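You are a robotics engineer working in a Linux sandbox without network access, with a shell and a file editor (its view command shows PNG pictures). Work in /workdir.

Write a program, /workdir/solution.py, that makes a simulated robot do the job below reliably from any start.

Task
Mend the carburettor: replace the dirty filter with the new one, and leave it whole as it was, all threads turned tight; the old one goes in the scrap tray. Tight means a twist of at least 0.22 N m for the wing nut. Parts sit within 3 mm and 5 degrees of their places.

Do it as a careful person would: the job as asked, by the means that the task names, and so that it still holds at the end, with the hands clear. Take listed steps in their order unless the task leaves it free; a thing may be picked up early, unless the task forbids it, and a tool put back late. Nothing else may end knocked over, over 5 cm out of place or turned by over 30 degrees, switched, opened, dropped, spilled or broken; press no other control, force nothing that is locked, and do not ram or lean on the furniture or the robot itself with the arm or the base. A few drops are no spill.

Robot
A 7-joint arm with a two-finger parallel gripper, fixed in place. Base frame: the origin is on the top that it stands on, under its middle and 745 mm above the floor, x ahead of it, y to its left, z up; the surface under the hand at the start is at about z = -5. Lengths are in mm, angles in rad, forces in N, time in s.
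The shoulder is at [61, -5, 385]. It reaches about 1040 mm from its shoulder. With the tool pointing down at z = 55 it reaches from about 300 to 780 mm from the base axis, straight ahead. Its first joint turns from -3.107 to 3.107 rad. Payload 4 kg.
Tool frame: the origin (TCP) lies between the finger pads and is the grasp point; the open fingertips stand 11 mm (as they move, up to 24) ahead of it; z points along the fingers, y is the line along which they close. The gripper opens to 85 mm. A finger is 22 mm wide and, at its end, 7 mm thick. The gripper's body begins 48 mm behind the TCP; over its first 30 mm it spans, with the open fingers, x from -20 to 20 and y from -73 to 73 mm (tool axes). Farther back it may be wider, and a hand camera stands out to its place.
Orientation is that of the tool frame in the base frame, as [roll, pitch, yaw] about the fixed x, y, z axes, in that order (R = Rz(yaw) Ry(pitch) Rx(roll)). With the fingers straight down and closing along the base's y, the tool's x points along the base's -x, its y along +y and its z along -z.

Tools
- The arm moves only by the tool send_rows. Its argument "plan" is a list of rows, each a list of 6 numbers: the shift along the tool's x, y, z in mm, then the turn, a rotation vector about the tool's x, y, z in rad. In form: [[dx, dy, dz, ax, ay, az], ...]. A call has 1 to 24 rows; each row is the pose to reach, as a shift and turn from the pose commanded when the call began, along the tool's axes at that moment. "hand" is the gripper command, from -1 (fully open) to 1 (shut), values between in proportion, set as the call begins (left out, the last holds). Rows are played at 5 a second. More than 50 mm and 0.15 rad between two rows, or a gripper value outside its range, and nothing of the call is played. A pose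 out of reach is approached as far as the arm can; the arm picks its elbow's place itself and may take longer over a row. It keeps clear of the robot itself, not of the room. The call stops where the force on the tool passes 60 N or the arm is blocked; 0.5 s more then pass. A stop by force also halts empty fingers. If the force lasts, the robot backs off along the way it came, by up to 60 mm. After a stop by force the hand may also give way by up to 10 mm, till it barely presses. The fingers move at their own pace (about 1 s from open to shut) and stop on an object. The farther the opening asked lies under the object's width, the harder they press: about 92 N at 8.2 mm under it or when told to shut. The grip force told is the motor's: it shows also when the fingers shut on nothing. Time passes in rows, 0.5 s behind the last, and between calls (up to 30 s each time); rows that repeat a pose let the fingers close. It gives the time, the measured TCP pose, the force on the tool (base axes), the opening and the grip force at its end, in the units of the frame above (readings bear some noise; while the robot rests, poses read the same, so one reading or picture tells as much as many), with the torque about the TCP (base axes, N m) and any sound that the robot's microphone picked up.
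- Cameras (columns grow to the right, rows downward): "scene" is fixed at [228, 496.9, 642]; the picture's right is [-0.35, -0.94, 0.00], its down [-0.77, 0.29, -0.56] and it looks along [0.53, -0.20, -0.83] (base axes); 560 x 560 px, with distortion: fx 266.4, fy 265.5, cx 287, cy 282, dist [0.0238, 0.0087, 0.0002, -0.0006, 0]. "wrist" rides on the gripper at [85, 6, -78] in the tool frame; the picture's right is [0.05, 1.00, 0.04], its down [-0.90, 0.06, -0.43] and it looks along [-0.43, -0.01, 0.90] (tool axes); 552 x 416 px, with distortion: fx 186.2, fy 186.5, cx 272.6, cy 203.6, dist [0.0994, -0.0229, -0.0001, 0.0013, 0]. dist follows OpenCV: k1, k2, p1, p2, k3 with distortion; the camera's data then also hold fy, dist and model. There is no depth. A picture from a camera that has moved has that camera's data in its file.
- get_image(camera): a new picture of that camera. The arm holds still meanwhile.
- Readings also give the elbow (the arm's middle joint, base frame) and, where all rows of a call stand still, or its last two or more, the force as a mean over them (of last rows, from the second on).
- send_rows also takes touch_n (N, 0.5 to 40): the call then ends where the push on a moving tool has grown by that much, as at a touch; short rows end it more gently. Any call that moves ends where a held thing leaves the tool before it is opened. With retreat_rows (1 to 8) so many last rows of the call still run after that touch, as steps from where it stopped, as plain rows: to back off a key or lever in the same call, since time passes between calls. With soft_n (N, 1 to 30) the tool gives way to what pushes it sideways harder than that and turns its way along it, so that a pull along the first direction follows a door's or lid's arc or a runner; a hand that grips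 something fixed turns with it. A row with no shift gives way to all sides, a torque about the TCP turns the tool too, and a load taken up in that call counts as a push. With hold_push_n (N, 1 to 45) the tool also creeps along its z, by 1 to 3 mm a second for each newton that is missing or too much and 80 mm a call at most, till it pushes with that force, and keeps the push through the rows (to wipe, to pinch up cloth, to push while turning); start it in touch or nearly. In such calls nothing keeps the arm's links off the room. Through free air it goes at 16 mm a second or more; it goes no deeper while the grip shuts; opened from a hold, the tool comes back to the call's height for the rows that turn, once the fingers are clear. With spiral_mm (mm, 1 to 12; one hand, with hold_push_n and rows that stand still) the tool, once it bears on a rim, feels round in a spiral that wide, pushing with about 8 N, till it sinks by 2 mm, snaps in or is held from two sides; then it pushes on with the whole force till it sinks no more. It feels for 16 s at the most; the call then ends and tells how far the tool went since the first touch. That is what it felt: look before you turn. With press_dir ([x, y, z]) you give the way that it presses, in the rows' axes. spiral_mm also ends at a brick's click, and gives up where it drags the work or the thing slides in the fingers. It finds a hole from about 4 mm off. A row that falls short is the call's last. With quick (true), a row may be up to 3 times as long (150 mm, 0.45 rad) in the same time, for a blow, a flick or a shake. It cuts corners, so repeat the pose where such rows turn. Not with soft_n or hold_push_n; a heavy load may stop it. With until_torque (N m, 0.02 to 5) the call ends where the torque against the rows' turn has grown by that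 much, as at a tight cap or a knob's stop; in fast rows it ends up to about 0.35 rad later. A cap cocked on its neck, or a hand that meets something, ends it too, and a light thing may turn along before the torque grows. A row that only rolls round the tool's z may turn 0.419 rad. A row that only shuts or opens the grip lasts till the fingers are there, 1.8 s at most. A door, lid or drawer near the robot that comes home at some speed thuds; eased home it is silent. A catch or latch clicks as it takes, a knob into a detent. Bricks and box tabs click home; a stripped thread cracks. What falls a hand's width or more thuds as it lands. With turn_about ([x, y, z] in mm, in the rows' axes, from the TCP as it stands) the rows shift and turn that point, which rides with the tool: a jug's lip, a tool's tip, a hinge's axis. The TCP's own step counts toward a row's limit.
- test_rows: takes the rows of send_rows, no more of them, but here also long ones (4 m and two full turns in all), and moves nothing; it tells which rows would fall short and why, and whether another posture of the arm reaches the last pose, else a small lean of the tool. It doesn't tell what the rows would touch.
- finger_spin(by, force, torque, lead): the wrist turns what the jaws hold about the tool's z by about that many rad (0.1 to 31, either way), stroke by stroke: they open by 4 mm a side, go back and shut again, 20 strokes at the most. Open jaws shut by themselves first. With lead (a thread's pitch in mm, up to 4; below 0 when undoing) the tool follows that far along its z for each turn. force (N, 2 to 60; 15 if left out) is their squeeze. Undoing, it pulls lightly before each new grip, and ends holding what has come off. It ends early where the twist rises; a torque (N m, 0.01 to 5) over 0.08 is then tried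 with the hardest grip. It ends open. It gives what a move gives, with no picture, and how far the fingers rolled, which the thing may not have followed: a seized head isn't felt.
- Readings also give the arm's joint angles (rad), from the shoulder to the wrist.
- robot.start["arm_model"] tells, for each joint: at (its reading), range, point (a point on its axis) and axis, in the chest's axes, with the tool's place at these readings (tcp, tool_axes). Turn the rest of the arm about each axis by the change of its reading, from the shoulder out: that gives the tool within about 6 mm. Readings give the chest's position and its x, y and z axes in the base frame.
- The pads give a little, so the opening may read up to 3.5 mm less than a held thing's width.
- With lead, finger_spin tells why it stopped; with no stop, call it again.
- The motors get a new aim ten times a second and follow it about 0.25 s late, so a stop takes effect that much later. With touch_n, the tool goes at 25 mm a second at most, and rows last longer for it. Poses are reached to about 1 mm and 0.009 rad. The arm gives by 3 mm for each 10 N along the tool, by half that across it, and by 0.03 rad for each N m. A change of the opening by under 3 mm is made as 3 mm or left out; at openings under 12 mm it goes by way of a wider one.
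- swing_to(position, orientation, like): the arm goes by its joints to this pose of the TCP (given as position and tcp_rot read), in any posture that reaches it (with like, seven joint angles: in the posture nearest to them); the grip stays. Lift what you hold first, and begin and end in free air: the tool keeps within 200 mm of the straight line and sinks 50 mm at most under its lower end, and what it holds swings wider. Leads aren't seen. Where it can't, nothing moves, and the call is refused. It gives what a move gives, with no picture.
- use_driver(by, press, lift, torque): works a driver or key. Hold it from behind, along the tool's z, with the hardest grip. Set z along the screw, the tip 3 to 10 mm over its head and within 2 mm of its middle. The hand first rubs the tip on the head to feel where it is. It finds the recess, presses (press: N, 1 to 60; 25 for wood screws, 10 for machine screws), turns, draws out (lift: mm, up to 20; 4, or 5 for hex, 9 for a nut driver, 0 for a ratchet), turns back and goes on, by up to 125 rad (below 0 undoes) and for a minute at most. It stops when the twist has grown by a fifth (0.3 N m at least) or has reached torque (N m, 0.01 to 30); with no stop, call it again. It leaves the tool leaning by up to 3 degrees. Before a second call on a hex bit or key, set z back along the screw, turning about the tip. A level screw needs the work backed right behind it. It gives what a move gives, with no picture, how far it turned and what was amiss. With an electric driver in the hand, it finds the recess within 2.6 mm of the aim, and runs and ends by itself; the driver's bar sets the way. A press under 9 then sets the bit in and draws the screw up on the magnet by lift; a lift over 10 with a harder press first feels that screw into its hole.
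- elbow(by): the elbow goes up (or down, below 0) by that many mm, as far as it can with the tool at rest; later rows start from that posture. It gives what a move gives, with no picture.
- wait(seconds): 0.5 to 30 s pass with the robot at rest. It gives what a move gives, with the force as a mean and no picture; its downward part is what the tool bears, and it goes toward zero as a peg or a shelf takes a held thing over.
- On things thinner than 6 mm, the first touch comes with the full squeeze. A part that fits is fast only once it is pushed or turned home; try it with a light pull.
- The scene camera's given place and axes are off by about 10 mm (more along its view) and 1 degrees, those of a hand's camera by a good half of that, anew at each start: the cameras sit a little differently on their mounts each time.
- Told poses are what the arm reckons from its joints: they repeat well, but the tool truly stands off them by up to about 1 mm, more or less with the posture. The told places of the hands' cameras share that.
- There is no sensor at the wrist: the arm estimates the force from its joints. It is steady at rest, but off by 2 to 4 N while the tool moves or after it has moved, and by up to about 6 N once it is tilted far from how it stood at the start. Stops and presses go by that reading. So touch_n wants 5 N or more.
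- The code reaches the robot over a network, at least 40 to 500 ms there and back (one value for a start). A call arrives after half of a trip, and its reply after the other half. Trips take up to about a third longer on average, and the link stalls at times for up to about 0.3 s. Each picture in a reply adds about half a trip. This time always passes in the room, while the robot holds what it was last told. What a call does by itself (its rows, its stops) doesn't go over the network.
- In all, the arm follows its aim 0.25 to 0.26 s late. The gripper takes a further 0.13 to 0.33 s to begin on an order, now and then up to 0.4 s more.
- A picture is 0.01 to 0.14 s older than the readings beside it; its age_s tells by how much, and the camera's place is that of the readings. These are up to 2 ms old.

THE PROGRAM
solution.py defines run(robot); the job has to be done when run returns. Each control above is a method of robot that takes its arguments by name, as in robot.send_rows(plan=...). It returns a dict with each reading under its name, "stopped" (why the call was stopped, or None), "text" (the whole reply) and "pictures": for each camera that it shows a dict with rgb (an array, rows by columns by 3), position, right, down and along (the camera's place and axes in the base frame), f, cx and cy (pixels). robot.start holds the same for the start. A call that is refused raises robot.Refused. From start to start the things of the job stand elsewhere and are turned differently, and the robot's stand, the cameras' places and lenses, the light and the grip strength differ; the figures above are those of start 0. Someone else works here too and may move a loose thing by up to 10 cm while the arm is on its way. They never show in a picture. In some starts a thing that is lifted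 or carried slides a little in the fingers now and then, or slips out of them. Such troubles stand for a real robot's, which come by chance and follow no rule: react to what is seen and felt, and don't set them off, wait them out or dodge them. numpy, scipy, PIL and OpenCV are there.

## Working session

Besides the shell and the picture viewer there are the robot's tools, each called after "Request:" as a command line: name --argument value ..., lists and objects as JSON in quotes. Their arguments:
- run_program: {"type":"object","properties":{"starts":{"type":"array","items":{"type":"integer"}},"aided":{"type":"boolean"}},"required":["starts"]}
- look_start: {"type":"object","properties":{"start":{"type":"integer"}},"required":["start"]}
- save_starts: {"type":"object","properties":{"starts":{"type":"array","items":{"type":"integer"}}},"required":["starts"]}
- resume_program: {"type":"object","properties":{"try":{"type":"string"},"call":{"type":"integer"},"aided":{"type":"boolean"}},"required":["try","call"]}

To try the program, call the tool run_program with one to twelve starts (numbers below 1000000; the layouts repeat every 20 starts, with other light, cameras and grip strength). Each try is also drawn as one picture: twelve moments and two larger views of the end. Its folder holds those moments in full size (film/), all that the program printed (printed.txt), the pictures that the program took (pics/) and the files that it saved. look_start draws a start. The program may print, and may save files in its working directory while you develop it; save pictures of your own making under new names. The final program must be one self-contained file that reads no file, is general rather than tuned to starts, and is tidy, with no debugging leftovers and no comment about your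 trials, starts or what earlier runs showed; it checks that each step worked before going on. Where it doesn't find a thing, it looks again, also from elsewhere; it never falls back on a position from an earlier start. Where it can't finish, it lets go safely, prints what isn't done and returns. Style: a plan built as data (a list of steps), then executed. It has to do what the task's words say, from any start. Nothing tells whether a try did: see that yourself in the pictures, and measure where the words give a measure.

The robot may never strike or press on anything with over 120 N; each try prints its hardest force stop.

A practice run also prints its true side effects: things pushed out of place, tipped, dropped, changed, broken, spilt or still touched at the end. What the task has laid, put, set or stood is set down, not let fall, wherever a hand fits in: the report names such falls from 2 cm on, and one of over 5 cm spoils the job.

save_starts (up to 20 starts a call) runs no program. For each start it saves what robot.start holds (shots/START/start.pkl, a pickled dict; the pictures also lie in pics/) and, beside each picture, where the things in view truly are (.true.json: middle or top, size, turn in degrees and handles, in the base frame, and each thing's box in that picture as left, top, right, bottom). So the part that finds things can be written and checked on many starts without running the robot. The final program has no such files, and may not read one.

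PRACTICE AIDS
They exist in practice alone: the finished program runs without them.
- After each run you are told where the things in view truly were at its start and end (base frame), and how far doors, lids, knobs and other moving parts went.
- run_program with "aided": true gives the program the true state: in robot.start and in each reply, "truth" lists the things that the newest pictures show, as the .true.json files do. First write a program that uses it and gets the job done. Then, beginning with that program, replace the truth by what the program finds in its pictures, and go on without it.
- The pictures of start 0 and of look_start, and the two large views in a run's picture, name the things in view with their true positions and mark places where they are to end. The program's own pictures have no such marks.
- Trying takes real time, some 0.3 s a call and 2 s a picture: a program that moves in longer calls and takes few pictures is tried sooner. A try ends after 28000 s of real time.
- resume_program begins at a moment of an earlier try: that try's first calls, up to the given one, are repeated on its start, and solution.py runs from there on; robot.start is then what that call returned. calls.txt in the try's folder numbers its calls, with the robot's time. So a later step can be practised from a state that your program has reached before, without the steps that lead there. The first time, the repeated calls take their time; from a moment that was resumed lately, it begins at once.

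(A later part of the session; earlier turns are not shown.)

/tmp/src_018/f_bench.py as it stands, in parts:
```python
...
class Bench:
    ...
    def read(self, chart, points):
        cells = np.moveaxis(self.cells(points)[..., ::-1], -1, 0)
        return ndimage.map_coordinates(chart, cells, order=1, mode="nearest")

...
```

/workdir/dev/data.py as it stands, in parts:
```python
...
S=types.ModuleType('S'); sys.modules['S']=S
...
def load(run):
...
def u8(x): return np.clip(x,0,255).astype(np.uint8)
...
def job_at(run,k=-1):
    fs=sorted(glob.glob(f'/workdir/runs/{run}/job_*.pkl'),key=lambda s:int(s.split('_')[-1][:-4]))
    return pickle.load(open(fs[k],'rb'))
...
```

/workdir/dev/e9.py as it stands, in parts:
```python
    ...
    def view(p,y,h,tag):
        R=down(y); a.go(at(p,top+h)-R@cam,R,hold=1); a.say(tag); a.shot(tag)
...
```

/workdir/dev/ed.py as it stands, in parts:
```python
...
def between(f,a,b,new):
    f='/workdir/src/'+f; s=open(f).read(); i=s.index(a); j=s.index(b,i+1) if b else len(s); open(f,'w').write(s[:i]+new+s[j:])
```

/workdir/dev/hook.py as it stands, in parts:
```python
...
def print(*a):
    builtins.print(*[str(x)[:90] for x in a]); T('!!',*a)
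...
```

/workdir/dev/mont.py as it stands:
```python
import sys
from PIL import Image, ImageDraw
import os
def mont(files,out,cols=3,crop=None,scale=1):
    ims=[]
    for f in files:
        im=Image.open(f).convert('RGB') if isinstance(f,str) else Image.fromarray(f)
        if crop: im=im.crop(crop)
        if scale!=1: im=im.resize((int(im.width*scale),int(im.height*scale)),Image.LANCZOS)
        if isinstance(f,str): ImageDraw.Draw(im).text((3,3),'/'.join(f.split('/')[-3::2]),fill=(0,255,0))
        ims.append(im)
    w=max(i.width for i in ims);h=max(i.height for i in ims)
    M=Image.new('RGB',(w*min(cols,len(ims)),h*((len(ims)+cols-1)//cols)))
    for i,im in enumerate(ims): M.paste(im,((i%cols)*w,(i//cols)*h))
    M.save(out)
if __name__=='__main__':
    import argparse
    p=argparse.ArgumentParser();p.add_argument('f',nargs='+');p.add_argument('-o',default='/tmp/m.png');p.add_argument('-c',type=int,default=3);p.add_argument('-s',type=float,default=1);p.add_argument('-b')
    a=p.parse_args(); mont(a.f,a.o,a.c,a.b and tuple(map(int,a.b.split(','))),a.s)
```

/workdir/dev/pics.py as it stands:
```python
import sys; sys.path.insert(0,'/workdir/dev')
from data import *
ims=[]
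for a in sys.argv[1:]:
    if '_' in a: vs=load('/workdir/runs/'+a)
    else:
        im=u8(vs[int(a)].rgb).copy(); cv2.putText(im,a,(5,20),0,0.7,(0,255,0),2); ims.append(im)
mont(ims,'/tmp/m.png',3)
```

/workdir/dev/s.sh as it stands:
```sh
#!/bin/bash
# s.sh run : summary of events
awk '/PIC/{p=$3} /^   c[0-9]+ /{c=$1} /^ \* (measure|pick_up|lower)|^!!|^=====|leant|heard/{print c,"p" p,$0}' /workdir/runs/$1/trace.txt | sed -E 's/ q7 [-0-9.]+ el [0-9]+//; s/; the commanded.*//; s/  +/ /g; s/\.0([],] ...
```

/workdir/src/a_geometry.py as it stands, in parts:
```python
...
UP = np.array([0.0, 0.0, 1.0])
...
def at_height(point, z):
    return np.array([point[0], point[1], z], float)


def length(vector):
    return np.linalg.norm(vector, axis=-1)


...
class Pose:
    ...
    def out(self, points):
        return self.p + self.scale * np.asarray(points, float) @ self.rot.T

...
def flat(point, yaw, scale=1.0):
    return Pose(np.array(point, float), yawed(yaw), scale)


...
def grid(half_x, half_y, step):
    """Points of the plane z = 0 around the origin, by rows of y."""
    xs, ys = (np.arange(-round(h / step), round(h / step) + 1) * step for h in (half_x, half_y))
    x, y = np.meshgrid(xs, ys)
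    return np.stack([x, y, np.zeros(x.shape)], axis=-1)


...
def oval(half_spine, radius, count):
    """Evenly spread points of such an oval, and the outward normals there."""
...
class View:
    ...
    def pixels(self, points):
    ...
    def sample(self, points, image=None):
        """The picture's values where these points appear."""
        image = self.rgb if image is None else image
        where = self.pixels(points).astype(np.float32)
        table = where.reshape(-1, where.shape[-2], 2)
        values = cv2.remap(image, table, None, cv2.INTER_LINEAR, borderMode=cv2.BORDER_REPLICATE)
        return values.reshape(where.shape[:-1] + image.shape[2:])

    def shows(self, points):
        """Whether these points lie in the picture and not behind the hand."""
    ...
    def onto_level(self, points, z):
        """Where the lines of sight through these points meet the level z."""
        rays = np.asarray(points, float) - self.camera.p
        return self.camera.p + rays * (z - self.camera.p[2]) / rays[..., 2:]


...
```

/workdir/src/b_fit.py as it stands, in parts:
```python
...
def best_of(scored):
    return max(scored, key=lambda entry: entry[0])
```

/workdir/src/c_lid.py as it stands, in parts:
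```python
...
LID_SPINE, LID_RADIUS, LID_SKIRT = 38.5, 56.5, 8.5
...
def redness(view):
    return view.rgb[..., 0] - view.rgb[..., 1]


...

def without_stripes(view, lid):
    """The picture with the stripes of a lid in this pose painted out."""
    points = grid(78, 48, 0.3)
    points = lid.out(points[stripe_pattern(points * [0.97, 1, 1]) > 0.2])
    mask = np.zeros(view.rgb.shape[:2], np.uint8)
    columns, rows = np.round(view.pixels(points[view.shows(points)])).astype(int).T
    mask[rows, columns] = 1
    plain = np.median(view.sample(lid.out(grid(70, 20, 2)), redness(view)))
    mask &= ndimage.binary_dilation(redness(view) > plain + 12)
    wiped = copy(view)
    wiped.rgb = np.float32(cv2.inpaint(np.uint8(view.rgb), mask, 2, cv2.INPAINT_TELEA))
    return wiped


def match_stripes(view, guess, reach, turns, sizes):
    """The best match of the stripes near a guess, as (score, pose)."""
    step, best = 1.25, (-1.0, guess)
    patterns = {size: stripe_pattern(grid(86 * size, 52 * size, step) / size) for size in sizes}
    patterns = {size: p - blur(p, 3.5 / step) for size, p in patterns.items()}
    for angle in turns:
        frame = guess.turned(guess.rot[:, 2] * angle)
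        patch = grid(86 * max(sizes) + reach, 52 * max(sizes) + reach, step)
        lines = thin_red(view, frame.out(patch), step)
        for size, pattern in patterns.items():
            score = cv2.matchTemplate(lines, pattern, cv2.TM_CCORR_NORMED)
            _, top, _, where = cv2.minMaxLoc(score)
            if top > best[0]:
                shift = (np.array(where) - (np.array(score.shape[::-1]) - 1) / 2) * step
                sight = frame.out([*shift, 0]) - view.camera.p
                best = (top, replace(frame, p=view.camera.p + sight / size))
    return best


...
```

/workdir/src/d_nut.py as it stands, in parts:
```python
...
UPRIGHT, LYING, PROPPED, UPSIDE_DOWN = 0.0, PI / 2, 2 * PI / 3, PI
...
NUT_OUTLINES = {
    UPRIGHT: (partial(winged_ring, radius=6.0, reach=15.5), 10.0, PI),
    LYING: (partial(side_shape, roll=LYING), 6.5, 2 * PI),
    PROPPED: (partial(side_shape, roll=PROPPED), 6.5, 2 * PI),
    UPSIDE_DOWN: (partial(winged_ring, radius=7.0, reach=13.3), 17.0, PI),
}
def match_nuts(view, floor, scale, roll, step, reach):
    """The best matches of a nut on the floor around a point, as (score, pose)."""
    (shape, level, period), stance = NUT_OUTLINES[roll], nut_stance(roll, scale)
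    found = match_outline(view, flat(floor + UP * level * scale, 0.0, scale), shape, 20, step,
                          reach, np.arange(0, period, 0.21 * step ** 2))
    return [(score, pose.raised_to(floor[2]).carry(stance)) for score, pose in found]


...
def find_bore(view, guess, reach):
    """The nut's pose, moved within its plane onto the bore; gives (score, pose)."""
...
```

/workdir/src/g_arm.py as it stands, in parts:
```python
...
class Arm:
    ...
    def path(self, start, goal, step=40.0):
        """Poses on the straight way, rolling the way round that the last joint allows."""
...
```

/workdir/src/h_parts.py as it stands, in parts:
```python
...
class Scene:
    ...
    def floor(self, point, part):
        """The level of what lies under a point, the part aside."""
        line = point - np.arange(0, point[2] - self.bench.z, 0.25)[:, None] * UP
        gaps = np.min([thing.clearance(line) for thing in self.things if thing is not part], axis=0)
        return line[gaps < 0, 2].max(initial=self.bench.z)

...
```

```bash
cd /workdir; for s in 1 4 6 12 17 19; do grep -cE "^u " runs/022_start$s/printed.txt; done | tr '\n' ' '; echo; f(){ dev/s.sh 022_start$1 | sed -n "/===== $2/,/===== $3/p" | grep -v lower | awk '/None/{n++; if(n>1) next} !/None/{n=0} 1' | sed 's/ left//; s/ z\[.*//; s/rough //; s/ cost [0-9.]*//' | cut -c1-110 | head -$4; echo; }; f 1 drop3 xx 16; f 4 drop0 drop1 17; f 6 drop2 xx 3; f 12 drop0 xx 26
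```

```text
4 4 3 2 4 4 
c164 p37 ===== drop3 call 164
c167 p38 measure None TRUE [494, -186, 0] y-141.0 t90
c175 p41 measure [ 493. -185.1 -0.5] y-137.4 t90.0 TRUE [494, -186, 0] y-141.0 t90
c175 p41 pick_up True tool [ 491.1 -176.4 19.8] y-77.4 t43.0
c202 p48 measure [ 453.5 -141.5 -0.5] y-149.4 t90.0 TRUE [454, -142, 0] y-152.0 t90
c202 p48 !! drop3: the hand has no room or reach for the
c206 p49 measure [ 453.5 -142. -0.5] y-152.4 t90.0 TRUE [454, -142, 0] y-152.0 t90
c206 p49 pick_up True tool [ 453.5 -142. 18.8] y57.6 t0.0
c231 p56 measure [447.7 -80.7 -0.5] y147.4 t90.0 TRUE [447, -81, 0] y145.0 t90
c231 p56 pick_up False tool [452.1 -73.9 20.5] y57.4 t28.6
c242 p58 !! drop3: the fingers miss the
c247 p59 measure [448.2 -79.2 -0.5] y153.4 t90.0 TRUE [448, -81, 0] y151.0 t90
c247 p59 pick_up False tool [452.1 -71.4 20.4] y-116.6 t31.5
c256 p61 !! drop3: the fingers miss the
c262 p62 measure [446.2 -79.2 -0.5] y150.4 t90.0 TRUE [447, -80, 0] y153.0 t90
c262 p62 pick_up False tool [450.2 -72.2 20.5] y60.4 t28.6

c126 p25 ===== drop0 call 126
c129 p26 measure None TRUE [527, -412, -3] y0.0 t90
c141 p29 measure [ 527.2 -412.5 -3.4] y0.0 t90.0 TRUE [527, -412, -3] y0.0 t90
c141 p29 pick_up False tool [ 527.2 -419.3 17.5] y-90.0 t20.1
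c151 p31 !! drop0: the fingers miss the
c157 p32 measure [ 523.2 -413.5 -3.4] y-8.1 t90.0 TRUE [523, -413, -3] y-8.0 t90
c157 p32 pick_up False tool [ 522.3 -420.3 17.5] y-98.1 t20.1
c168 p34 !! drop0: the fingers miss the
c174 p35 measure [ 518.8 -410.5 -3.4] y-8.1 t90.0 TRUE [519, -410, -3] y-10.0 t90
c174 p35 pick_up True tool [ 520.3 -414.2 18.1] y-68.1 t17.2
c196 p42 measure [ 531.8 -517. -3.4] y114.3 t90.0 TRUE [530, -518, -3] y117.0 t90
c196 p42 !! drop0: the hand has no room or reach for the
c199 p43 measure [ 531.3 -518. -3.4] y120.3 t90.0 TRUE [530, -518, -3] y117.0 t90
c199 p43 pick_up True tool [ 531.3 -518. 15.9] y-59.7 t0.0
c220 p50 measure [ 526.1 -525.2 -3.4] y-179.5 t90.0 TRUE [524, -526, -3] y176.0 t90
c220 p50 pick_up False tool [ 526. -517.1 17.6] y90.5 t28.6
c231 p52 !! drop0: the fingers miss the

c159 p36 ===== drop2 call 159
c162 p37 measure None TRUE [228, -676, 130] y44.0 t0
c172 p40 measure [ 177.4 -549.4 7.8] y132.4 t0.0 TRUE [178, -548, 9] y126.0 t16

c138 p25 ===== drop0 call 138
c142 p26 measure [595.2 -79.3 120.3] y168.4 t0.0 TRUE [586, -86, 119] y170.0 t0
c142 p26 pick_up True tool [595.2 -79.3 135.9] y108.4 t0.0
c147 p27 !! drop0: the is no longer where it was
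c152 p28 measure [586.4 -86.4 120.4] y174.5 t0.0 TRUE [586, -86, 119] y170.0 t0
c152 p28 pick_up True tool [586.4 -86.4 136.1] y-65.5 t0.0
c157 p29 !! drop0: the is no longer where it was
c161 p30 measure [586.1 -85.7 120.3] y153.4 t0.0 TRUE [586, -86, 119] y170.0 t0
c161 p30 pick_up True tool [583.9 -82.4 138.1] y123.4 t17.2
c165 p31 !! drop0: the is no longer where it was
c170 p32 measure [586.2 -86. 120.4] y162.4 t0.0 TRUE [586, -86, 119] y170.0 t0
c170 p32 pick_up True tool [583.5 -83. 138.2] y-47.6 t17.2
c195 p39 measure [ 551.7 -406.4 0.1] y81.2 t0.0 TRUE [551, -407, -1] y81.0 t0
c195 p39 pick_up False tool [ 551.7 -406.4 16.3] y-98.8 t0.0
c205 p42 !! u 0.10 True 68
c209 p42 ===== drop1 call 209
c212 p43 measure None TRUE [568, -103, 117] y86.0 t90
c221 p46 measure [ 566.7 -102.8 116.9] y-95.3 t90.0 TRUE [568, -103, 117] y86.0 t90
c221 p46 pick_up False tool [ 555.8 -101.8 136.9] y-5.3 t40.1
c230 p48 !! drop1: the fingers miss the
c234 p49 measure None TRUE [568, -103, 117] y83.0 t90
c285 p65 measure [ 566.7 -102.7 116.9] y-95.3 t90.0 TRUE [568, -103, 117] y83.0 t90
c285 p65 pick_up False tool [ 555.8 -101.7 136.9] y-5.3 t40.1
c295 p68 !! drop1: stopped in row 3: the held thing the tool
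c299 p69 measure None TRUE [553, -112, 117] y83.0 t90
c338 p82 measure [ 552.2 -112.5 116.9] y-95.3 t90.0 
```

```bash
cd /workdir && python3 - <<'E'
import re,glob,numpy as np
for r in sorted(glob.glob('/workdir/runs/02[02]_*')+glob.glob('/workdir/runs/016_*')+['/workdir/runs/018_start19']):
    L=open(r+'/trace.txt').read().split('\n')
    for i,l in enumerate(L):
        m=re.search(r'pick_up \w+ wing nut rough False.*tool \[(.*?)\] y(\S+) t(\S+)',l)
        if m and float(m.group(3))>10:
            so=[k for k in range(i,min(i+30,len(L))) if 'pick_up/set_opening' in L[k]]
            if len(so)<2: continue
            k=so[1]; t=re.search(r'TRUE \[(.*?)\] y(\S+) t(\S+)',L[k-1]); b=re.search(r'nut \[(.*?)\] y(\S+)',L[k-1])
            z=lambda s:re.search(r' t \S+ \[(.*?)\]',s).group(1).split()[2]
            dy=(float(m.group(2))-float(b.group(2))+180)%360-180
            err=t and (np.array(b.group(1).split(),float)-np.array(t.group(1).split(','),float)).round(1)
            print(r[-11:],'lean %+.0f'%(np.sign(dy)*float(m.group(3))),'err',err,t and round((float(b.group(2))-float(t.group(2))+90)%180-90),t and t.group(3),'z',z(L[k-3]),z(L[k]),re.search(r'w \S+ g \S+',L[k]).group(0),'LEFT' if 'left the' in L[k] else '')
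E
python3 dev/pics.py 022_start1 58 61 022_start4 31 022_start6 40 022_start12 43 49; python3 -c "
from PIL import Image; i=Image.open('/tmp/m.png'); i.resize((i.width*3//4,i.height*3//4)).save('/tmp/m.png')"
```

```text
/016_start0 lean -29 err [ 0.5 -0.4 -0.8] -1 90 z 20.5 20.9 w 31.3 g 52.1 
018_start19 lean -29 err [ 0.6  0.5 -0.6] 5 90 z 18.7 19.2 w 30.7 g 38.8 
020_start19 lean -29 err [ 0.2  0.4 -2.1] 0 180 z 18.8 19. w 31.2 g 48.7 
020_start19 lean +32 err [ 0.2  1.5 -0.6] -4 90 z 18.6 24.5 w 21.6 g 0.1 LEFT
020_start19 lean +32 err [ 0.6  0.  -0.6] 4 90 z 18.1 18.4 w 30.7 g 47.7 
/022_start1 lean -29 err [ 0.7  0.3 -0.5] 2 90 z 19.7 22.8 w 23.2 g 1.3 
/022_start1 lean +32 err [ 0.2  1.8 -0.5] 2 90 z 20.4 25.6 w 23.2 g 0.7 LEFT
/022_start1 lean -29 err [-0.8  0.8 -0.5] -3 90 z 19.8 20.1 w 30.8 g 40.2 
022_start12 lean +40 err [-1.3  0.2 -0.1] -1 90 z 136.6 140.3 w 24.4 g 1.2 
022_start12 lean +40 err [-1.3  0.3 -0.1] 2 90 z 136.8 137.1 w 31.4 g 29.1 
022_start12 lean +32 err [-0.8 -0.5 -0.1] 2 90 z 137.1 141. w 24.8 g 0.9 
022_start12 lean +32 err [-1.3  0.  -1.1] 6 90 z 136.7 138.1 w 24.8 g 0.2 LEFT
/022_start4 lean -20 err [ 0.2 -0.5 -0.4] 0 90 z 17.1 20.1 w 24.2 g 0.2 LEFT
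/022_start4 lean -20 err [ 0.2 -0.5 -0.4] 0 90 z 17. 19.4 w 23.8 g 0.0 LEFT
/022_start4 lean -29 err [ 2.1  0.8 -0.4] 4 90 z 17.7 18.1 w 21.4 g 0.0 
/022_start4 lean +32 err [ 2.   1.3 -0.4] 1 90 z 17.2 17.4 w 30.8 g 64.9 
```

View /tmp/m.png

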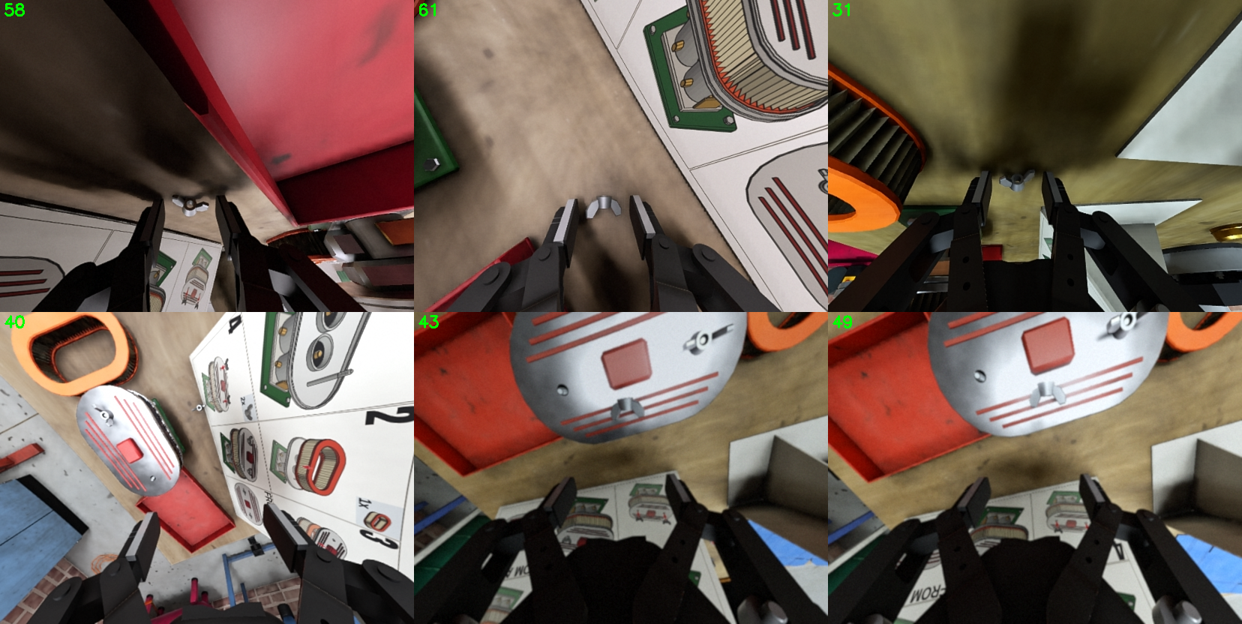

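```bash
cd /workdir && python3 dev/nutset.py && cat > dev/n2.py <<'E'
import sys; sys.path.insert(0,'/workdir/dev')
from data import *
from multiprocessing import Pool
D=pickle.load(open('/tmp/nutset.pkl','rb')); seats={r:job_at(r).seat for r in {e['run'] for e in D}}
ef=S.edge_field
def f(i):
    e=D[i]; v=e['v']; v.rgb=np.float32(v.rgb); s=e['scale']; floor=e['p']-UP*10*s; L=seats[e['run']]
    w=without_stripes(v,L); out=[]
    lid=abs(floor[2]-L.p[2])<9
    if lid and not e['stud']: floor[2]=L.p[2]
    for fl in (8.0,4.0):
        S.edge_field=lambda im,x: ef(im,fl if x==8.0 else x)
        m=[match_nuts(w,floor,s,r,0.5,14)[0] for r in NUT_OUTLINES]; out+=[x[0] for x in m]
    c=-1 if not e['t'] else int(np.argmin(abs(np.array([0,90,120,180])-e['t']['tilt'])))
    if c<0 and any(t['name']=='wing nut' and 'centre' in t and length(v.onto_level(np.array(t['centre']),e['p'][2])-e['p'])<25 for t in v.truth): c=-2
    return [2 if e['stud'] else int(lid),c,*out,find_bore(w,m[0][1],3)[0]]
with Pool(2) as p: R=np.array(p.map(f,range(len(D))))
np.save('/tmp/R.npy',R)
for where in (0,1,2):
    for c in (-1,0,1,2,3):
        m=(R[:,0]==where)&(R[:,1]==c)
        if not m.any(): continue
        for o in (2,6):
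            if c<0: print(['bench','lid','stud'][where],'none',m.sum(),'up',np.percentile(R[m,o],[50,90,98,100]),'other',np.percentile(R[m,o+1:o+4].max(1),[50,90,98,100]))
            else: print(['bench','lid','stud'][where],c,m.sum(),np.percentile(R[m,o+c],[0,10,25,50,90]),'right %.2f'%np.mean(R[m,o:o+4].argmax(1)==c))
E
OMP_NUM_THREADS=1 python3 dev/n2.py
```

```text
Counter({(np.False_, None): 478, (np.False_, 0): 156, (np.True_, 0): 131, (np.False_, 1): 64, (np.True_, None): 48, (np.False_, 2): 19})
Still running in the background as job /tmp/bash_jobs.1000/1990186dbbd8 (pid 6479).
```

```bash
kill -- -$(cat /tmp/bash_jobs.1000/1990186dbbd8/pid); free -m | head -2; cd /workdir && sed -i 's/^with Pool(2) as p: R=.*/R=np.array([f(i) for i in range(len(D))])/; s/v=e\[.v.\]; v.rgb=np.float32/v=copy(e["v"]); v.rgb=np.float32/' dev/n2.py && time timeout 550 python3 dev/n2.py
```

```text
               total        used        free      shared  buff/cache   available
Mem:            3984        3017         986          13         209         967
real	9m10.029s
user	9m9.294s
sys	0m0.360s
```

```bash
cd /workdir; ps aux --sort=-rss | head -4 | cut -c1-150; sed -i 's/^ef=S.edge_field/D=[e for i,e in enumerate(D) if (e["t"] and (e["t"]["tilt"]>45 or (e["p"][2]>90 and not e["stud"]))) or i%3==0]\n&/' dev/n2.py && time timeout 560 python3 dev/n2.py
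```

```text
USER       PID %CPU %MEM    VSZ   RSS TTY      STAT START   TIME COMMAND
root         1  0.4  0.3  66600 14124 ?        S<Ll 07:39   1:17 /process_api --firecracker-init --addr 0.0.0.0:2024 --max-ws-buffer-size 32768 --bloc
agent      451  0.0  0.1   6368  5368 ?        Ss   07:39   0:00 bash /dev/fd/3
bench none 130 up [0.28 0.37 0.41 0.53] other [0.28 0.43 0.58 0.72]
bench none 130 up [0.35 0.43 0.46 0.56] other [0.35 0.49 0.65 0.77]
bench 0 38 [0.5  0.61 0.66 0.69 0.73] right 0.97
bench 0 38 [0.54 0.64 0.71 0.73 0.77] right 0.97
bench 1 21 [0.42 0.55 0.61 0.67 0.75] right 1.00
bench 1 21 [0.46 0.63 0.67 0.72 0.78] right 1.00
bench 2 12 [0.53 0.54 0.55 0.57 0.58] right 1.00
bench 2 12 [0.61 0.62 0.62 0.63 0.66] right 1.00
bench 3 19 [0.64 0.66 0.66 0.68 0.71] right 1.00
bench 3 19 [0.69 0.7  0.71 0.72 0.75] right 1.00
lid none 28 up [0.26 0.33 0.38 0.4 ] other [0.23 0.4  0.49 0.51]
lid none 28 up [0.32 0.39 0.46 0.49] other [0.32 0.46 0.55 0.57]
lid 0 33 [0.28 0.32 0.35 0.43 0.53] right 0.94
lid 0 33 [0.32 0.37 0.4  0.48 0.56] right 0.94
lid 1 31 [0.31 0.33 0.35 0.43 0.5 ] right 0.65
lid 1 31 [0.34 0.37 0.39 0.47 0.56] right 0.61
stud none 20 up [0.24 0.3  0.35 0.36] other [0.24 0.26 0.28 0.29]
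stud none 20 up [0.28 0.39 0.43 0.45] other [0.29 0.35 0.39 0.41]
stud 0 46 [0.42 0.48 0.56 0.61 0.7 ] right 0.93
stud 0 46 [0.47 0.55 0.62 0.67 0.74] right 0.93
real	9m10.204s
user	9m9.325s
sys	0m0.851s
```

```bash
cd /workdir; cat > /tmp/ed1.py <<'E'
import sys; sys.path.insert(0,'/workdir/dev')
from ed import *
between('c_lid.py','def without_stripes','def match_stripes','''def without_red(view, lid):
    """The picture with the stripes and the knob of a lid in this pose painted out."""
    wiped, inner = copy(view), lid.out(oval(LID_SPINE, LID_RADIUS - 6, 60)[0])
    if view.shows(inner).sum() > 10:
        corners = view.pixels(inner).astype(np.int32)
        mask = cv2.fillConvexPoly(np.zeros(view.rgb.shape[:2], np.uint8),
                                  cv2.convexHull(corners[corners[:, 0] > -1000]), 1)
        red = redness(view)
        mask &= ndimage.binary_dilation(red > np.percentile(red[mask > 0], 35) + 14)
        wiped.rgb = np.float32(cv2.inpaint(np.uint8(view.rgb), mask, 2, cv2.INPAINT_TELEA))
    return wiped


''')
s=open('/workdir/src/h_parts.py').read().replace('without_stripes','without_red'); open('/workdir/src/h_parts.py','w').write(s)
E
python3 /tmp/ed1.py; cat > /tmp/q.py <<'E'
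import sys; sys.path.insert(0,'/workdir/dev')
from data import *
if not os.path.exists('/tmp/lidset.pkl'):
    D=pickle.load(open('/tmp/nutset.pkl','rb')); seats={r:job_at(r).seat for r in {e['run'] for e in D}}
    D=[dict(e,L=seats[e['run']]) for e in D if not e['stud'] and abs(e['p'][2]-10-seats[e['run']].p[2])<9]; pickle.dump(D,open('/tmp/lidset.pkl','wb'))
D=pickle.load(open('/tmp/lidset.pkl','rb')); R=[]
for e in D:
    v=copy(e['v']); v.rgb=np.float32(v.rgb); s=e['scale']; L=e['L']; floor=at_height(e['p'],L.p[2]); w=without_red(v,L)
    m=[match_nuts(w,floor,s,r,0.5,14)[0] for r in (UPRIGHT,LYING)]; sc,p=best_of(m)
    c=-1 if not e['t'] else int(e['t']['tilt']>45)
    err=length(p.p[:2]-e['t']['centre'][:2]) if e['t'] else 0
    im=u8(w.sample(flat(p.p,0).out(grid(24,24,0.4))))[::-1].copy()
    cv2.putText(im,'%d %d e%d'%(100*m[0][0],100*m[1][0],err),(2,115),0,0.42,(0,160,0),1); R.append((c,sc,im,err))
ims=[]
for c,sg in ((-1,-1),(0,1),(1,1)):
    X=sorted([r for r in R if r[0]==c],key=lambda r:sg*r[1]); print(c,len(X),np.percentile([r[1] for r in X],[0,10,25,50,75,90,100])); ims+=[r[2] for r in (X if c<0 else X[::2])[:12]]
mont(ims,'/tmp/m.png',12)
E
timeout 500 python3 /tmp/q.py
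```

```text
-1 88 [0.07 0.18 0.2  0.24 0.28 0.38 0.51]
0 33 [0.28 0.32 0.35 0.42 0.5  0.53 0.54]
1 31 [0.31 0.33 0.35 0.43 0.47 0.5  0.56]
```

View /tmp/m.png

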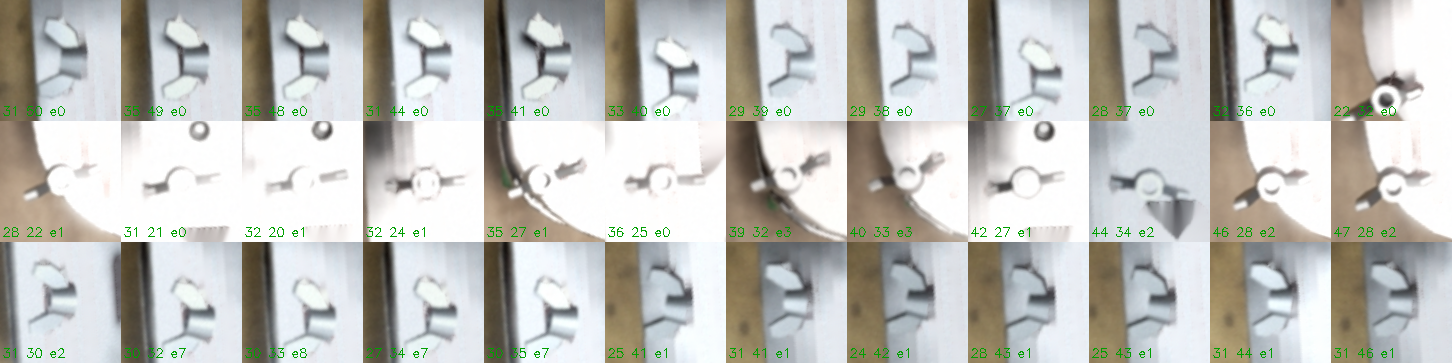

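```bash
cd /workdir && wc -l src/* && cat dev/build.sh && cat src/h_parts.py
```

```text
  212 src/a_geometry.py
  102 src/b_fit.py
  112 src/c_lid.py
   89 src/d_nut.py
   39 src/e_ring.py
  107 src/f_bench.py
  170 src/g_arm.py
  392 src/h_parts.py
  608 src/i_job.py
 1831 total
#!/bin/bash
cd /workdir
if [ "$1" = final ]; then cat src/*.py > solution.py; else cat src/*.py dev/hook.py "$@" > solution.py; fi
python3 -c "import solution"; rm -rf __pycache__
# ---------------------------------------------------------------------------------- things

LEANS = (0.0, 0.15, 0.3, 0.45, 0.6)
ALONG_PADS = np.array([10, 0, 5, 0, 0.1, 0, 0])


@dataclass(eq=False)
class Thing:
    """Something to keep clear of: a prism with rounded corners, hollow if it has a wall."""
    name: str
    pose: Pose
    half: tuple
    radius: float
    above: float = 0.0
    below: float = 0.0
    wall: float = np.inf
    bottom: float = -np.inf

    def outside(self, points):
        """Level distance from its outline."""
        pose = self.pose
        beyond = np.abs(flat(pose.p, pose.yaw, pose.scale).into(points)[..., :2]) - self.half
        core = length(np.maximum(beyond, 0)) + np.minimum(beyond.max(axis=-1), 0)
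        return (core - self.radius) * pose.scale

    def span(self):
        """Its lowest and its highest level."""
        slant = np.sin(self.pose.tilt) * (self.half[0] + self.radius)
        extent = np.cos(self.pose.tilt) * np.array([-self.below, self.above]) + [-slant, slant]
        return self.pose.p[2] + extent * self.pose.scale

    def clearance(self, points):
        gap, z, (low, high) = self.outside(points), points[..., 2], self.span()
        hollow = np.minimum(-gap - self.wall * self.pose.scale, z - low - self.bottom)
        return np.max([gap, hollow, z - high, low - z], axis=0)

    def hides(self, view, points):
        """Whether it stands between the camera and these points."""
        return np.any([(self.outside(view.onto_level(points, z)) < 4) & (points[..., 2] < z + 6)
                       for z in np.linspace(*self.span(), 3)], axis=0)

    def foot(self):
        return oval(self.half[0], self.radius, 20)[0] - UP * self.below


@dataclass(frozen=True)
class Grip:
    """The tool's pose in a part's axes; a rough grip will do to shift a part, not to fit it."""
    tool: Pose
    cost: float
    width: float
    open_to: float
    shut_to: float = 0.0
    rough: bool = False


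class Part(Thing):
    """A thing to be handled.

    grips() gives the ways to hold it, spot() its rough poses in a whole picture, measure() its
    exact pose from above, and track() its pose at the fingers, be they open or shut on it.
    """
    view_height = hover = None

    def usable_grips(self, exact):
        return [grip for grip in self.grips() if not (exact and grip.rough)]

    def haunts(self, scene):
        """The poses in which to look for it first."""
        return [self.pose]

    def stance(self):
        """Its pose at rest on a floor at the origin."""
        return Pose(UP * self.below * self.pose.scale, scale=self.pose.scale)


class Lid(Part):
    view_height, hover = 170.0, 16.0

    def __init__(self, pose):
        super().__init__("lid", pose, (LID_SPINE, 0), LID_RADIUS, 0.0, LID_SKIRT)

    def clearance(self, points):
        knob = Thing("knob", self.pose, KNOB_HALF, 0.0, KNOB_HEIGHT)
        covered = Thing("what it covers", self.pose, self.half, self.radius, 0.0, RING_HEIGHT)
        return np.minimum(covered.clearance(points), knob.clearance(points))

    def grips(self):
        for quarter, lean in product(range(4), LEANS):
            lengthwise = quarter % 2 == 0
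            width = 2 * KNOB_HALF[int(lengthwise)] * self.pose.scale
            yield Grip(pads_on(UP * 10.5, 8.0, quarter * PI / 2, lean, width),
                       40 * lean + 12 * lengthwise, width, width + 19)

    def spot(self, view, scene):
        for height in (LID_SKIRT, LID_HEIGHT / 2, LID_HEIGHT):
            score, pose = spot_lid(view, scene.bench.z + height, self.pose.scale)
            if score > 0.4:
                yield pose

    @staticmethod
    def first_fit(view, guess, axes, enough):
        for tip, axis in product(either_way(0.125, 6), axes):
            score, pose = match_stripes(view, guess.turned(axis * tip), 15,
                                        either_way(0.02, 3), (0.94, 0.97, 1.0, 1.03, 1.06))
            if score > 0.33:
                pose, marks = fit_lid(view, pose, freedom(10, 10, 0.1, 0.1))
                agreeing = np.abs(marks.misses(pose)) < 1
                ends = agreeing & (np.abs(marks.tangents[:, 1]) > 0.5)
                least = max(20, 0.88 * len(agreeing), enough * marks.sought)
                if agreeing.sum() > least and ends.sum() > 2:
                    return pose
        return None

    def measure(self, view, guess):
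        return self.first_fit(view, guess, guess.rot.T[:2], 0.75)

    def track(self, view, guess, held):
        """Where glare hides the stripes of a held lid, its knob has to be where it was."""
        pose = self.first_fit(view, guess, view.tool.rot.T[1:2], 0.55)
        if pose is None and held:
            knob = guess.out(grid(*(KNOB_HALF - 4), 2) + UP * KNOB_HEIGHT)
            return guess if np.mean(view.sample(knob, redness(view)) > 15) > 0.9 else None
        return pose


class Filter(Part):
    view_height, hover = 180.0, 14.0

    def __init__(self, name, pose, new):
        super().__init__(name, pose, (RING_SPINE, 0), RING_OUTER, 2.0, RING_HEIGHT,
                         RING_OUTER - RING_INNER)
        self.new = new

    def grips(self):
        width = self.wall * self.pose.scale
        for side, slant, way, lean in product((1, -1), either_way(0.5, 2), (1, -1), LEANS):
            outward = side * PI / 2 - side * slant
            wall = toward(outward) * RING_MIDDLE + [np.sign(slant) * RING_SPINE, 0, 0]
            yield Grip(pointing_down(wall * self.pose.scale, outward + way * PI / 2, lean),
                       40 * lean + 25 * abs(slant), width, width + 14, width - 7, bool(slant))

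    def has_colour(self, view, pose, bench):
        colours = view.sample(pose.out(oval(RING_SPINE, RING_MIDDLE, 60)[0]))
        bright = colours[:, 0] > bench.colour[0] * 1.05
        return np.mean((bench.compare(colours)[0] > 1.2) & (bright == self.new)) > 0.55

    def spot(self, view, scene):
        for height in (RING_HEIGHT, (RING_HEIGHT + LID_HEIGHT) / 2, LID_HEIGHT):
            z = scene.bench.z + height * self.pose.scale
            below = flat(at_height(view.camera.p, z), 0.0, self.pose.scale)
            if view.camera.p[2] - z > 120:
                found = match_outline(view, below, ring_shape, 100, 2.5,
                                      0.9 * (view.camera.p[2] - z), np.arange(30) * PI / 30)
                yield from [p for _, p in found if self.has_colour(view, p, scene.bench)][:1]

    @staticmethod
    def best_fit(view, guesses, enough, free, frame=None):
        fits = []
        for guess in guesses:
            fits.append(fit_ring(view, guess, free, frame))
            if fits[-1][0] > enough + 0.1:
                break
        share, pose = best_of(fits)
        return pose if share > enough else None

    def measure(self, view, guess):
        guesses = (guess.turned(guess.rot @ [roll, pitch, 0])
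                   for roll, pitch in product(either_way(0.2, 2), repeat=2))
        pose = self.best_fit(view, guesses, 0.7, freedom(10, 10, 0.1, 0.1))
        if pose and pose.tilt < 0.08:
            _, pose = fit_ring(view, flat(pose.p, pose.yaw, pose.scale), freedom(10, 10, 0, 0.1))
        return pose

    def track(self, view, guess, held):
        if not held:
            return self.best_fit(view, [guess], 0.6, freedom(10, 0, 0, 0.01))
        tool = view.tool
        guesses = (guess.turned(tool.rot[:, 1] * pitch, tool.out([0, 0, 15]))
                   .shifted(tool.rot @ [slide, 0, sag])
                   for pitch, slide, sag in product(either_way(0.15, 5), either_way(9, 2), (0, 8)))
        return self.best_fit(view, guesses, 0.6, ALONG_PADS, tool)


class Nut(Part):
    view_height, hover = 125.0, 12.0

    def __init__(self, name, pose, lid):
        super().__init__(name, pose, (0, 0), NUT_REACH, NUT_WING_RISE, NUT_HUB_HEIGHT)
        self.lid, self.stud, self.run_out, self.missed = lid, pose.p, 0.0, False

    @property
    def roll(self):
        return nut_roll(self.pose)

    def at_stud(self, pose):
        return length((pose.p - self.stud) * [1, 1, 0.1]) < 3.5 and nut_roll(pose) == UPRIGHT

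    def on_thread(self, yaw):
        return flat(self.stud + UP * self.run_out, yaw, self.pose.scale)

    def stance(self):
        return nut_stance(self.roll, self.pose.scale)

    def haunts(self, scene):
        """Right under where it was last, and on its stud unless the fingers missed it there."""
        floor = Pose(at_height(self.pose.p, scene.floor(self.pose.p, self)))
        poses = [] if self.at_stud(self.pose) else [floor.carry(self.stance())]
        missed, self.missed = self.missed, False
        return poses if missed else poses + [self.on_thread(0.0)]

    def grips(self):
        """Across its hub if it stands, else from wing tip to wing tip; or roughly, anyhow."""
        hub, span = 2 * self.pose.scale * np.array([NUT_HUB_RADIUS, NUT_REACH])
        rest = self.stance()
        if self.roll == UPRIGHT:
            for yaw in (0.0, PI):
                yield Grip(pointing_down(UP * NUT_GRIP_HEIGHT, yaw).seen_from(rest), 0.0, hub, 30.0)
        else:
            tips = rest.out(UP * NUT_TIP_RISE)
            for lean in (-0.62, -0.5, -0.35, 0.55, 0.7, 0.85):
                tool = pads_on(tips, 0.75 * tips[2], np.copysign(PI / 2, lean), lean, span)
                yield Grip(tool.seen_from(rest), 0.0, span - 3, span + 12, span - 8)
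        for yaw, lean in product(np.arange(12) * PI / 6, (0.0, 0.3, -0.3, 0.55, 0.75)):
            skew = abs(np.sin(yaw))
            yield Grip(pads_on(UP * 6.5, 5.0, yaw, lean, hub).seen_from(rest),
                       3 + 20 * abs(lean) + 15 * skew, (hub + span) / 2,
                       30.0 + 12 * max(skew, np.sin(self.roll)), 8.0, True)

    def spot(self, view, scene):
        view, scale, found = without_red(view, self.lid.pose), self.pose.scale, []
        for height, roll in product((0, LID_HEIGHT), NUT_OUTLINES):
            floor = at_height(view.camera.p, scene.bench.z + height * scale)
            reach = min(0.8 * length(view.camera.p - floor), 300)
            for score, pose in match_nuts(view, floor, scale, roll, 1.0, reach):
                step = scene.floor(at_height(pose.p, floor[2] + 15), self) - floor[2]
                on_stand = scene.bench.clearance(pose.p + HERE + UP * 110)[0] < 0
                if score > 0.38 and -3 < step < 12 and not on_stand:
                    found.append((length((pose.p - self.pose.p)[:2]) / 3000 - score,
                                  pose.shifted(UP * step)))
        return [pose for _, pose in sorted(found, key=lambda entry: entry[0])[:4]]

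    def measure(self, view, guess):
        """On the bright lid it shows only faintly."""
        view = without_red(view, self.lid.pose)
        floor = guess.p - nut_stance(nut_roll(guess), guess.scale).p
        (outline, standing), *others = (match_nuts(view, floor, guess.scale, roll, 0.5, 14)[0]
                                        for roll in NUT_OUTLINES)
        bore, standing = find_bore(view, standing, 3)
        if self.at_stud(standing):
            return standing if outline > 0.32 and bore > 0.12 else None
        score, fallen = best_of(others)
        if score > max(outline + 0.08, 0.5):
            return fallen
        on_lid = abs(self.lid.clearance(standing.out(-UP * NUT_HUB_HEIGHT))) < 2
        return standing if outline > 0.4 and (on_lid or outline + bore > 0.75) else None

    def track(self, view, guess, held):
        """It counts as unmoved where the picture can't tell."""
        if guess.rot[:, 2] @ view.tool.rot[:, 2] > -0.95:
            return guess
        if held:
            return guess.shifted(view.tool.rot[:, 0] * nut_slide(view, guess))
        bore, pose = find_bore(view, guess, 10)
        return pose if bore > 0.25 else guess


# ---------------------------------------------------------------------------------- the scene

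HERE = np.zeros((1, 3))


@dataclass
class Places:
    """Places for a part: one pose, the shifts that lead to each place, and the merit of each."""
    pose: Pose
    shifts: np.ndarray = field(default_factory=HERE.copy)
    merits: np.ndarray = 0.0


class Scene:
    """What stands where, and where the hand and the parts fit."""

    def __init__(self, bench, plate, things):
        self.bench, self.plate, self.things = bench, plate, [plate, *things]
        self.mishaps = []

    def clearance(self, points, ignore=None, daring=0.0):
        """The least distance of each set of points from everything.

        Things of unknown height count as lower by daring.
        """
        gaps = [thing.clearance(points) for thing in self.things if thing is not ignore]
        return np.min(gaps + [self.bench.clearance(points + UP * daring)], axis=(0, -1))

    def floor(self, point, part):
        """The level of what lies under a point, the part aside."""
        line = point - np.arange(0, point[2] - self.bench.z, 0.25)[:, None] * UP
        gaps = np.min([thing.clearance(line) for thing in self.things if thing is not part], axis=0)
        return line[gaps < 0, 2].max(initial=self.bench.z)

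    def ease(self, part, grip, pose, shifts=HERE, daring=0.0):
        """The room around the hand at a part, as far as it matters; -inf where there is none.

        It counts for less where the hand has had a mishap.
        """
        tool = pose.carry(grip.tool)
        reached, room = within_reach(tool, shifts), np.zeros(len(shifts))
        forearm = np.array([[0, -back, 0.8 * back - 60] for back in (80, 160)])
        points = np.r_[tool.out(hand_points(grip.open_to)),
                       wrist_place(tool) + forearm @ self.bench.frame.rot.T]
        beyond_fingers = length(points - tool.p) > 60
        if reached.any() and points[beyond_fingers, 2].min() > self.bench.z + 14:
            room[reached] = self.clearance(points + shifts[reached, None], part, daring)
        mishaps = sum(length((tool.p + shifts - other.p)[:, :2]) < 20 for other in self.mishaps
                      if length(turn_vector(tool.rot @ other.rot.T)) < 0.35)
        return np.where(room > 1, 10 * np.sqrt(np.clip(room, 0, 25)) - 15 * mishaps, -np.inf)

    def best_place(self, part, grip, options):
        """The best of the places for a part that is gripped like this, as (merit, pose)."""
        best = (-np.inf, None)
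        for places in options:
            merits = places.merits + self.ease(part, grip, places.pose, places.shifts)
            if merits.max() > best[0]:
                best = (merits.max(), places.pose.shifted(places.shifts[merits.argmax()]))
        return best

    def handling(self, part, grips, options, daring=0.0):
        """The best of the grips and the best of the places to bring a part to, or None twice."""
        best = (-np.inf, None, None)
        for grip in grips:
            at_start = self.ease(part, grip, part.pose, daring=daring)[0] - grip.cost
            if np.isfinite(at_start):
                merit, goal = self.best_place(part, grip, options)
                if at_start + merit > best[0]:
                    best = (at_start + merit, grip, goal)
        return best[1:]

    def free_places(self, part, stance, next_grips=()):
        """Places on the bare bench for a part to wait, if need be for one of these grips."""
        bench, options = self.bench, []
        shifts = grid(360, 240, 12).reshape(-1, 3) @ bench.frame.rot.T
        way, reach = (length((bench.frame.p + shifts - p)[:, :2]) for p in (part.pose.p, SHOULDER))
        costs = 0.05 * way + 0.1 * np.maximum(reach - 620, 0)
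        for yaw in bench.frame.yaw + np.arange(16) * PI / 8:
            pose = flat(bench.frame.p, yaw).carry(stance)
            feet = pose.out(np.r_[part.foot(), part.foot()[::2] / 2]) + shifts[:, None]
            margins = np.min([thing.outside(feet) for thing in self.things if thing is not part]
                             + [bench.read(bench.room, feet)], axis=(0, -1))
            merits = (10 * np.sqrt(np.clip(margins, 0, 60)) - costs
                      + 0.2 * np.minimum(bench.read(bench.edge, pose.p + shifts), 130))
            merits[margins < 3] = -np.inf
            if next_grips:
                merits += np.max([self.ease(part, g, pose, shifts) - g.cost for g in next_grips], 0)
            chosen = np.argsort(-merits)[:min(np.isfinite(merits).sum(), 400)]
            if len(chosen):
                options.append(Places(pose, shifts[chosen], merits[chosen]))
        return options

    def way_out(self, part, points):
        """The least level shift that brings these points out from under the carburettor."""
        under = points[points[:, 2] < self.plate.span()[0]]
        for distance in range(0, 80, 4):
            shifts = np.array([toward(angle) * distance for angle in np.arange(16) * PI / 8])
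            out = (self.plate.outside(under + shifts[:, None]) > 6).all(axis=1)
            if out.any():
                return shifts[out][self.clearance(points + shifts[out, None], part).argmax()]
        raise Trouble(f"the {part.name} is caught under the carburettor")

    def vantage(self, point, height, aside, eye):
        """A pose of the open hand with its camera, as nearly as can be, so far off the point."""
        outward, best_pitch = azimuth(point), 0.25 if height > 150 else 0.0

        def offset(lift, pull):
            return aside + UP * (height + lift) - toward(outward) * pull

        def cost(choice):
            lift, pull, swing, lean = choice
            pitch = lean + np.arctan2(offset(lift, pull) @ toward(outward + swing), height + lift)
            near_rim = max(best_pitch - 0.1 - pitch, 0)
            return np.abs([lift, pull, swing, pitch - best_pitch, near_rim]) @ [1, 3, 20, 150, 1000]

        choices = product((0, 25, 50, 90, 140, 220), (-30, 0, 30, 60, 100, 150, 220, 300),
                          either_way(0.7, 3), (0.0, 0.12, 0.25, 0.4, 0.55))
        for lift, pull, swing, lean in sorted(choices, key=cost):
            camera = pointing_down(point + offset(lift, pull), outward + swing, lean)
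            tool = replace(camera, p=camera.out(-eye))
            if within_reach(tool) and self.clearance(tool.out(hand_points(WIDE_OPEN))) > 18:
                return tool
        raise Trouble("there is no place to look from")
```

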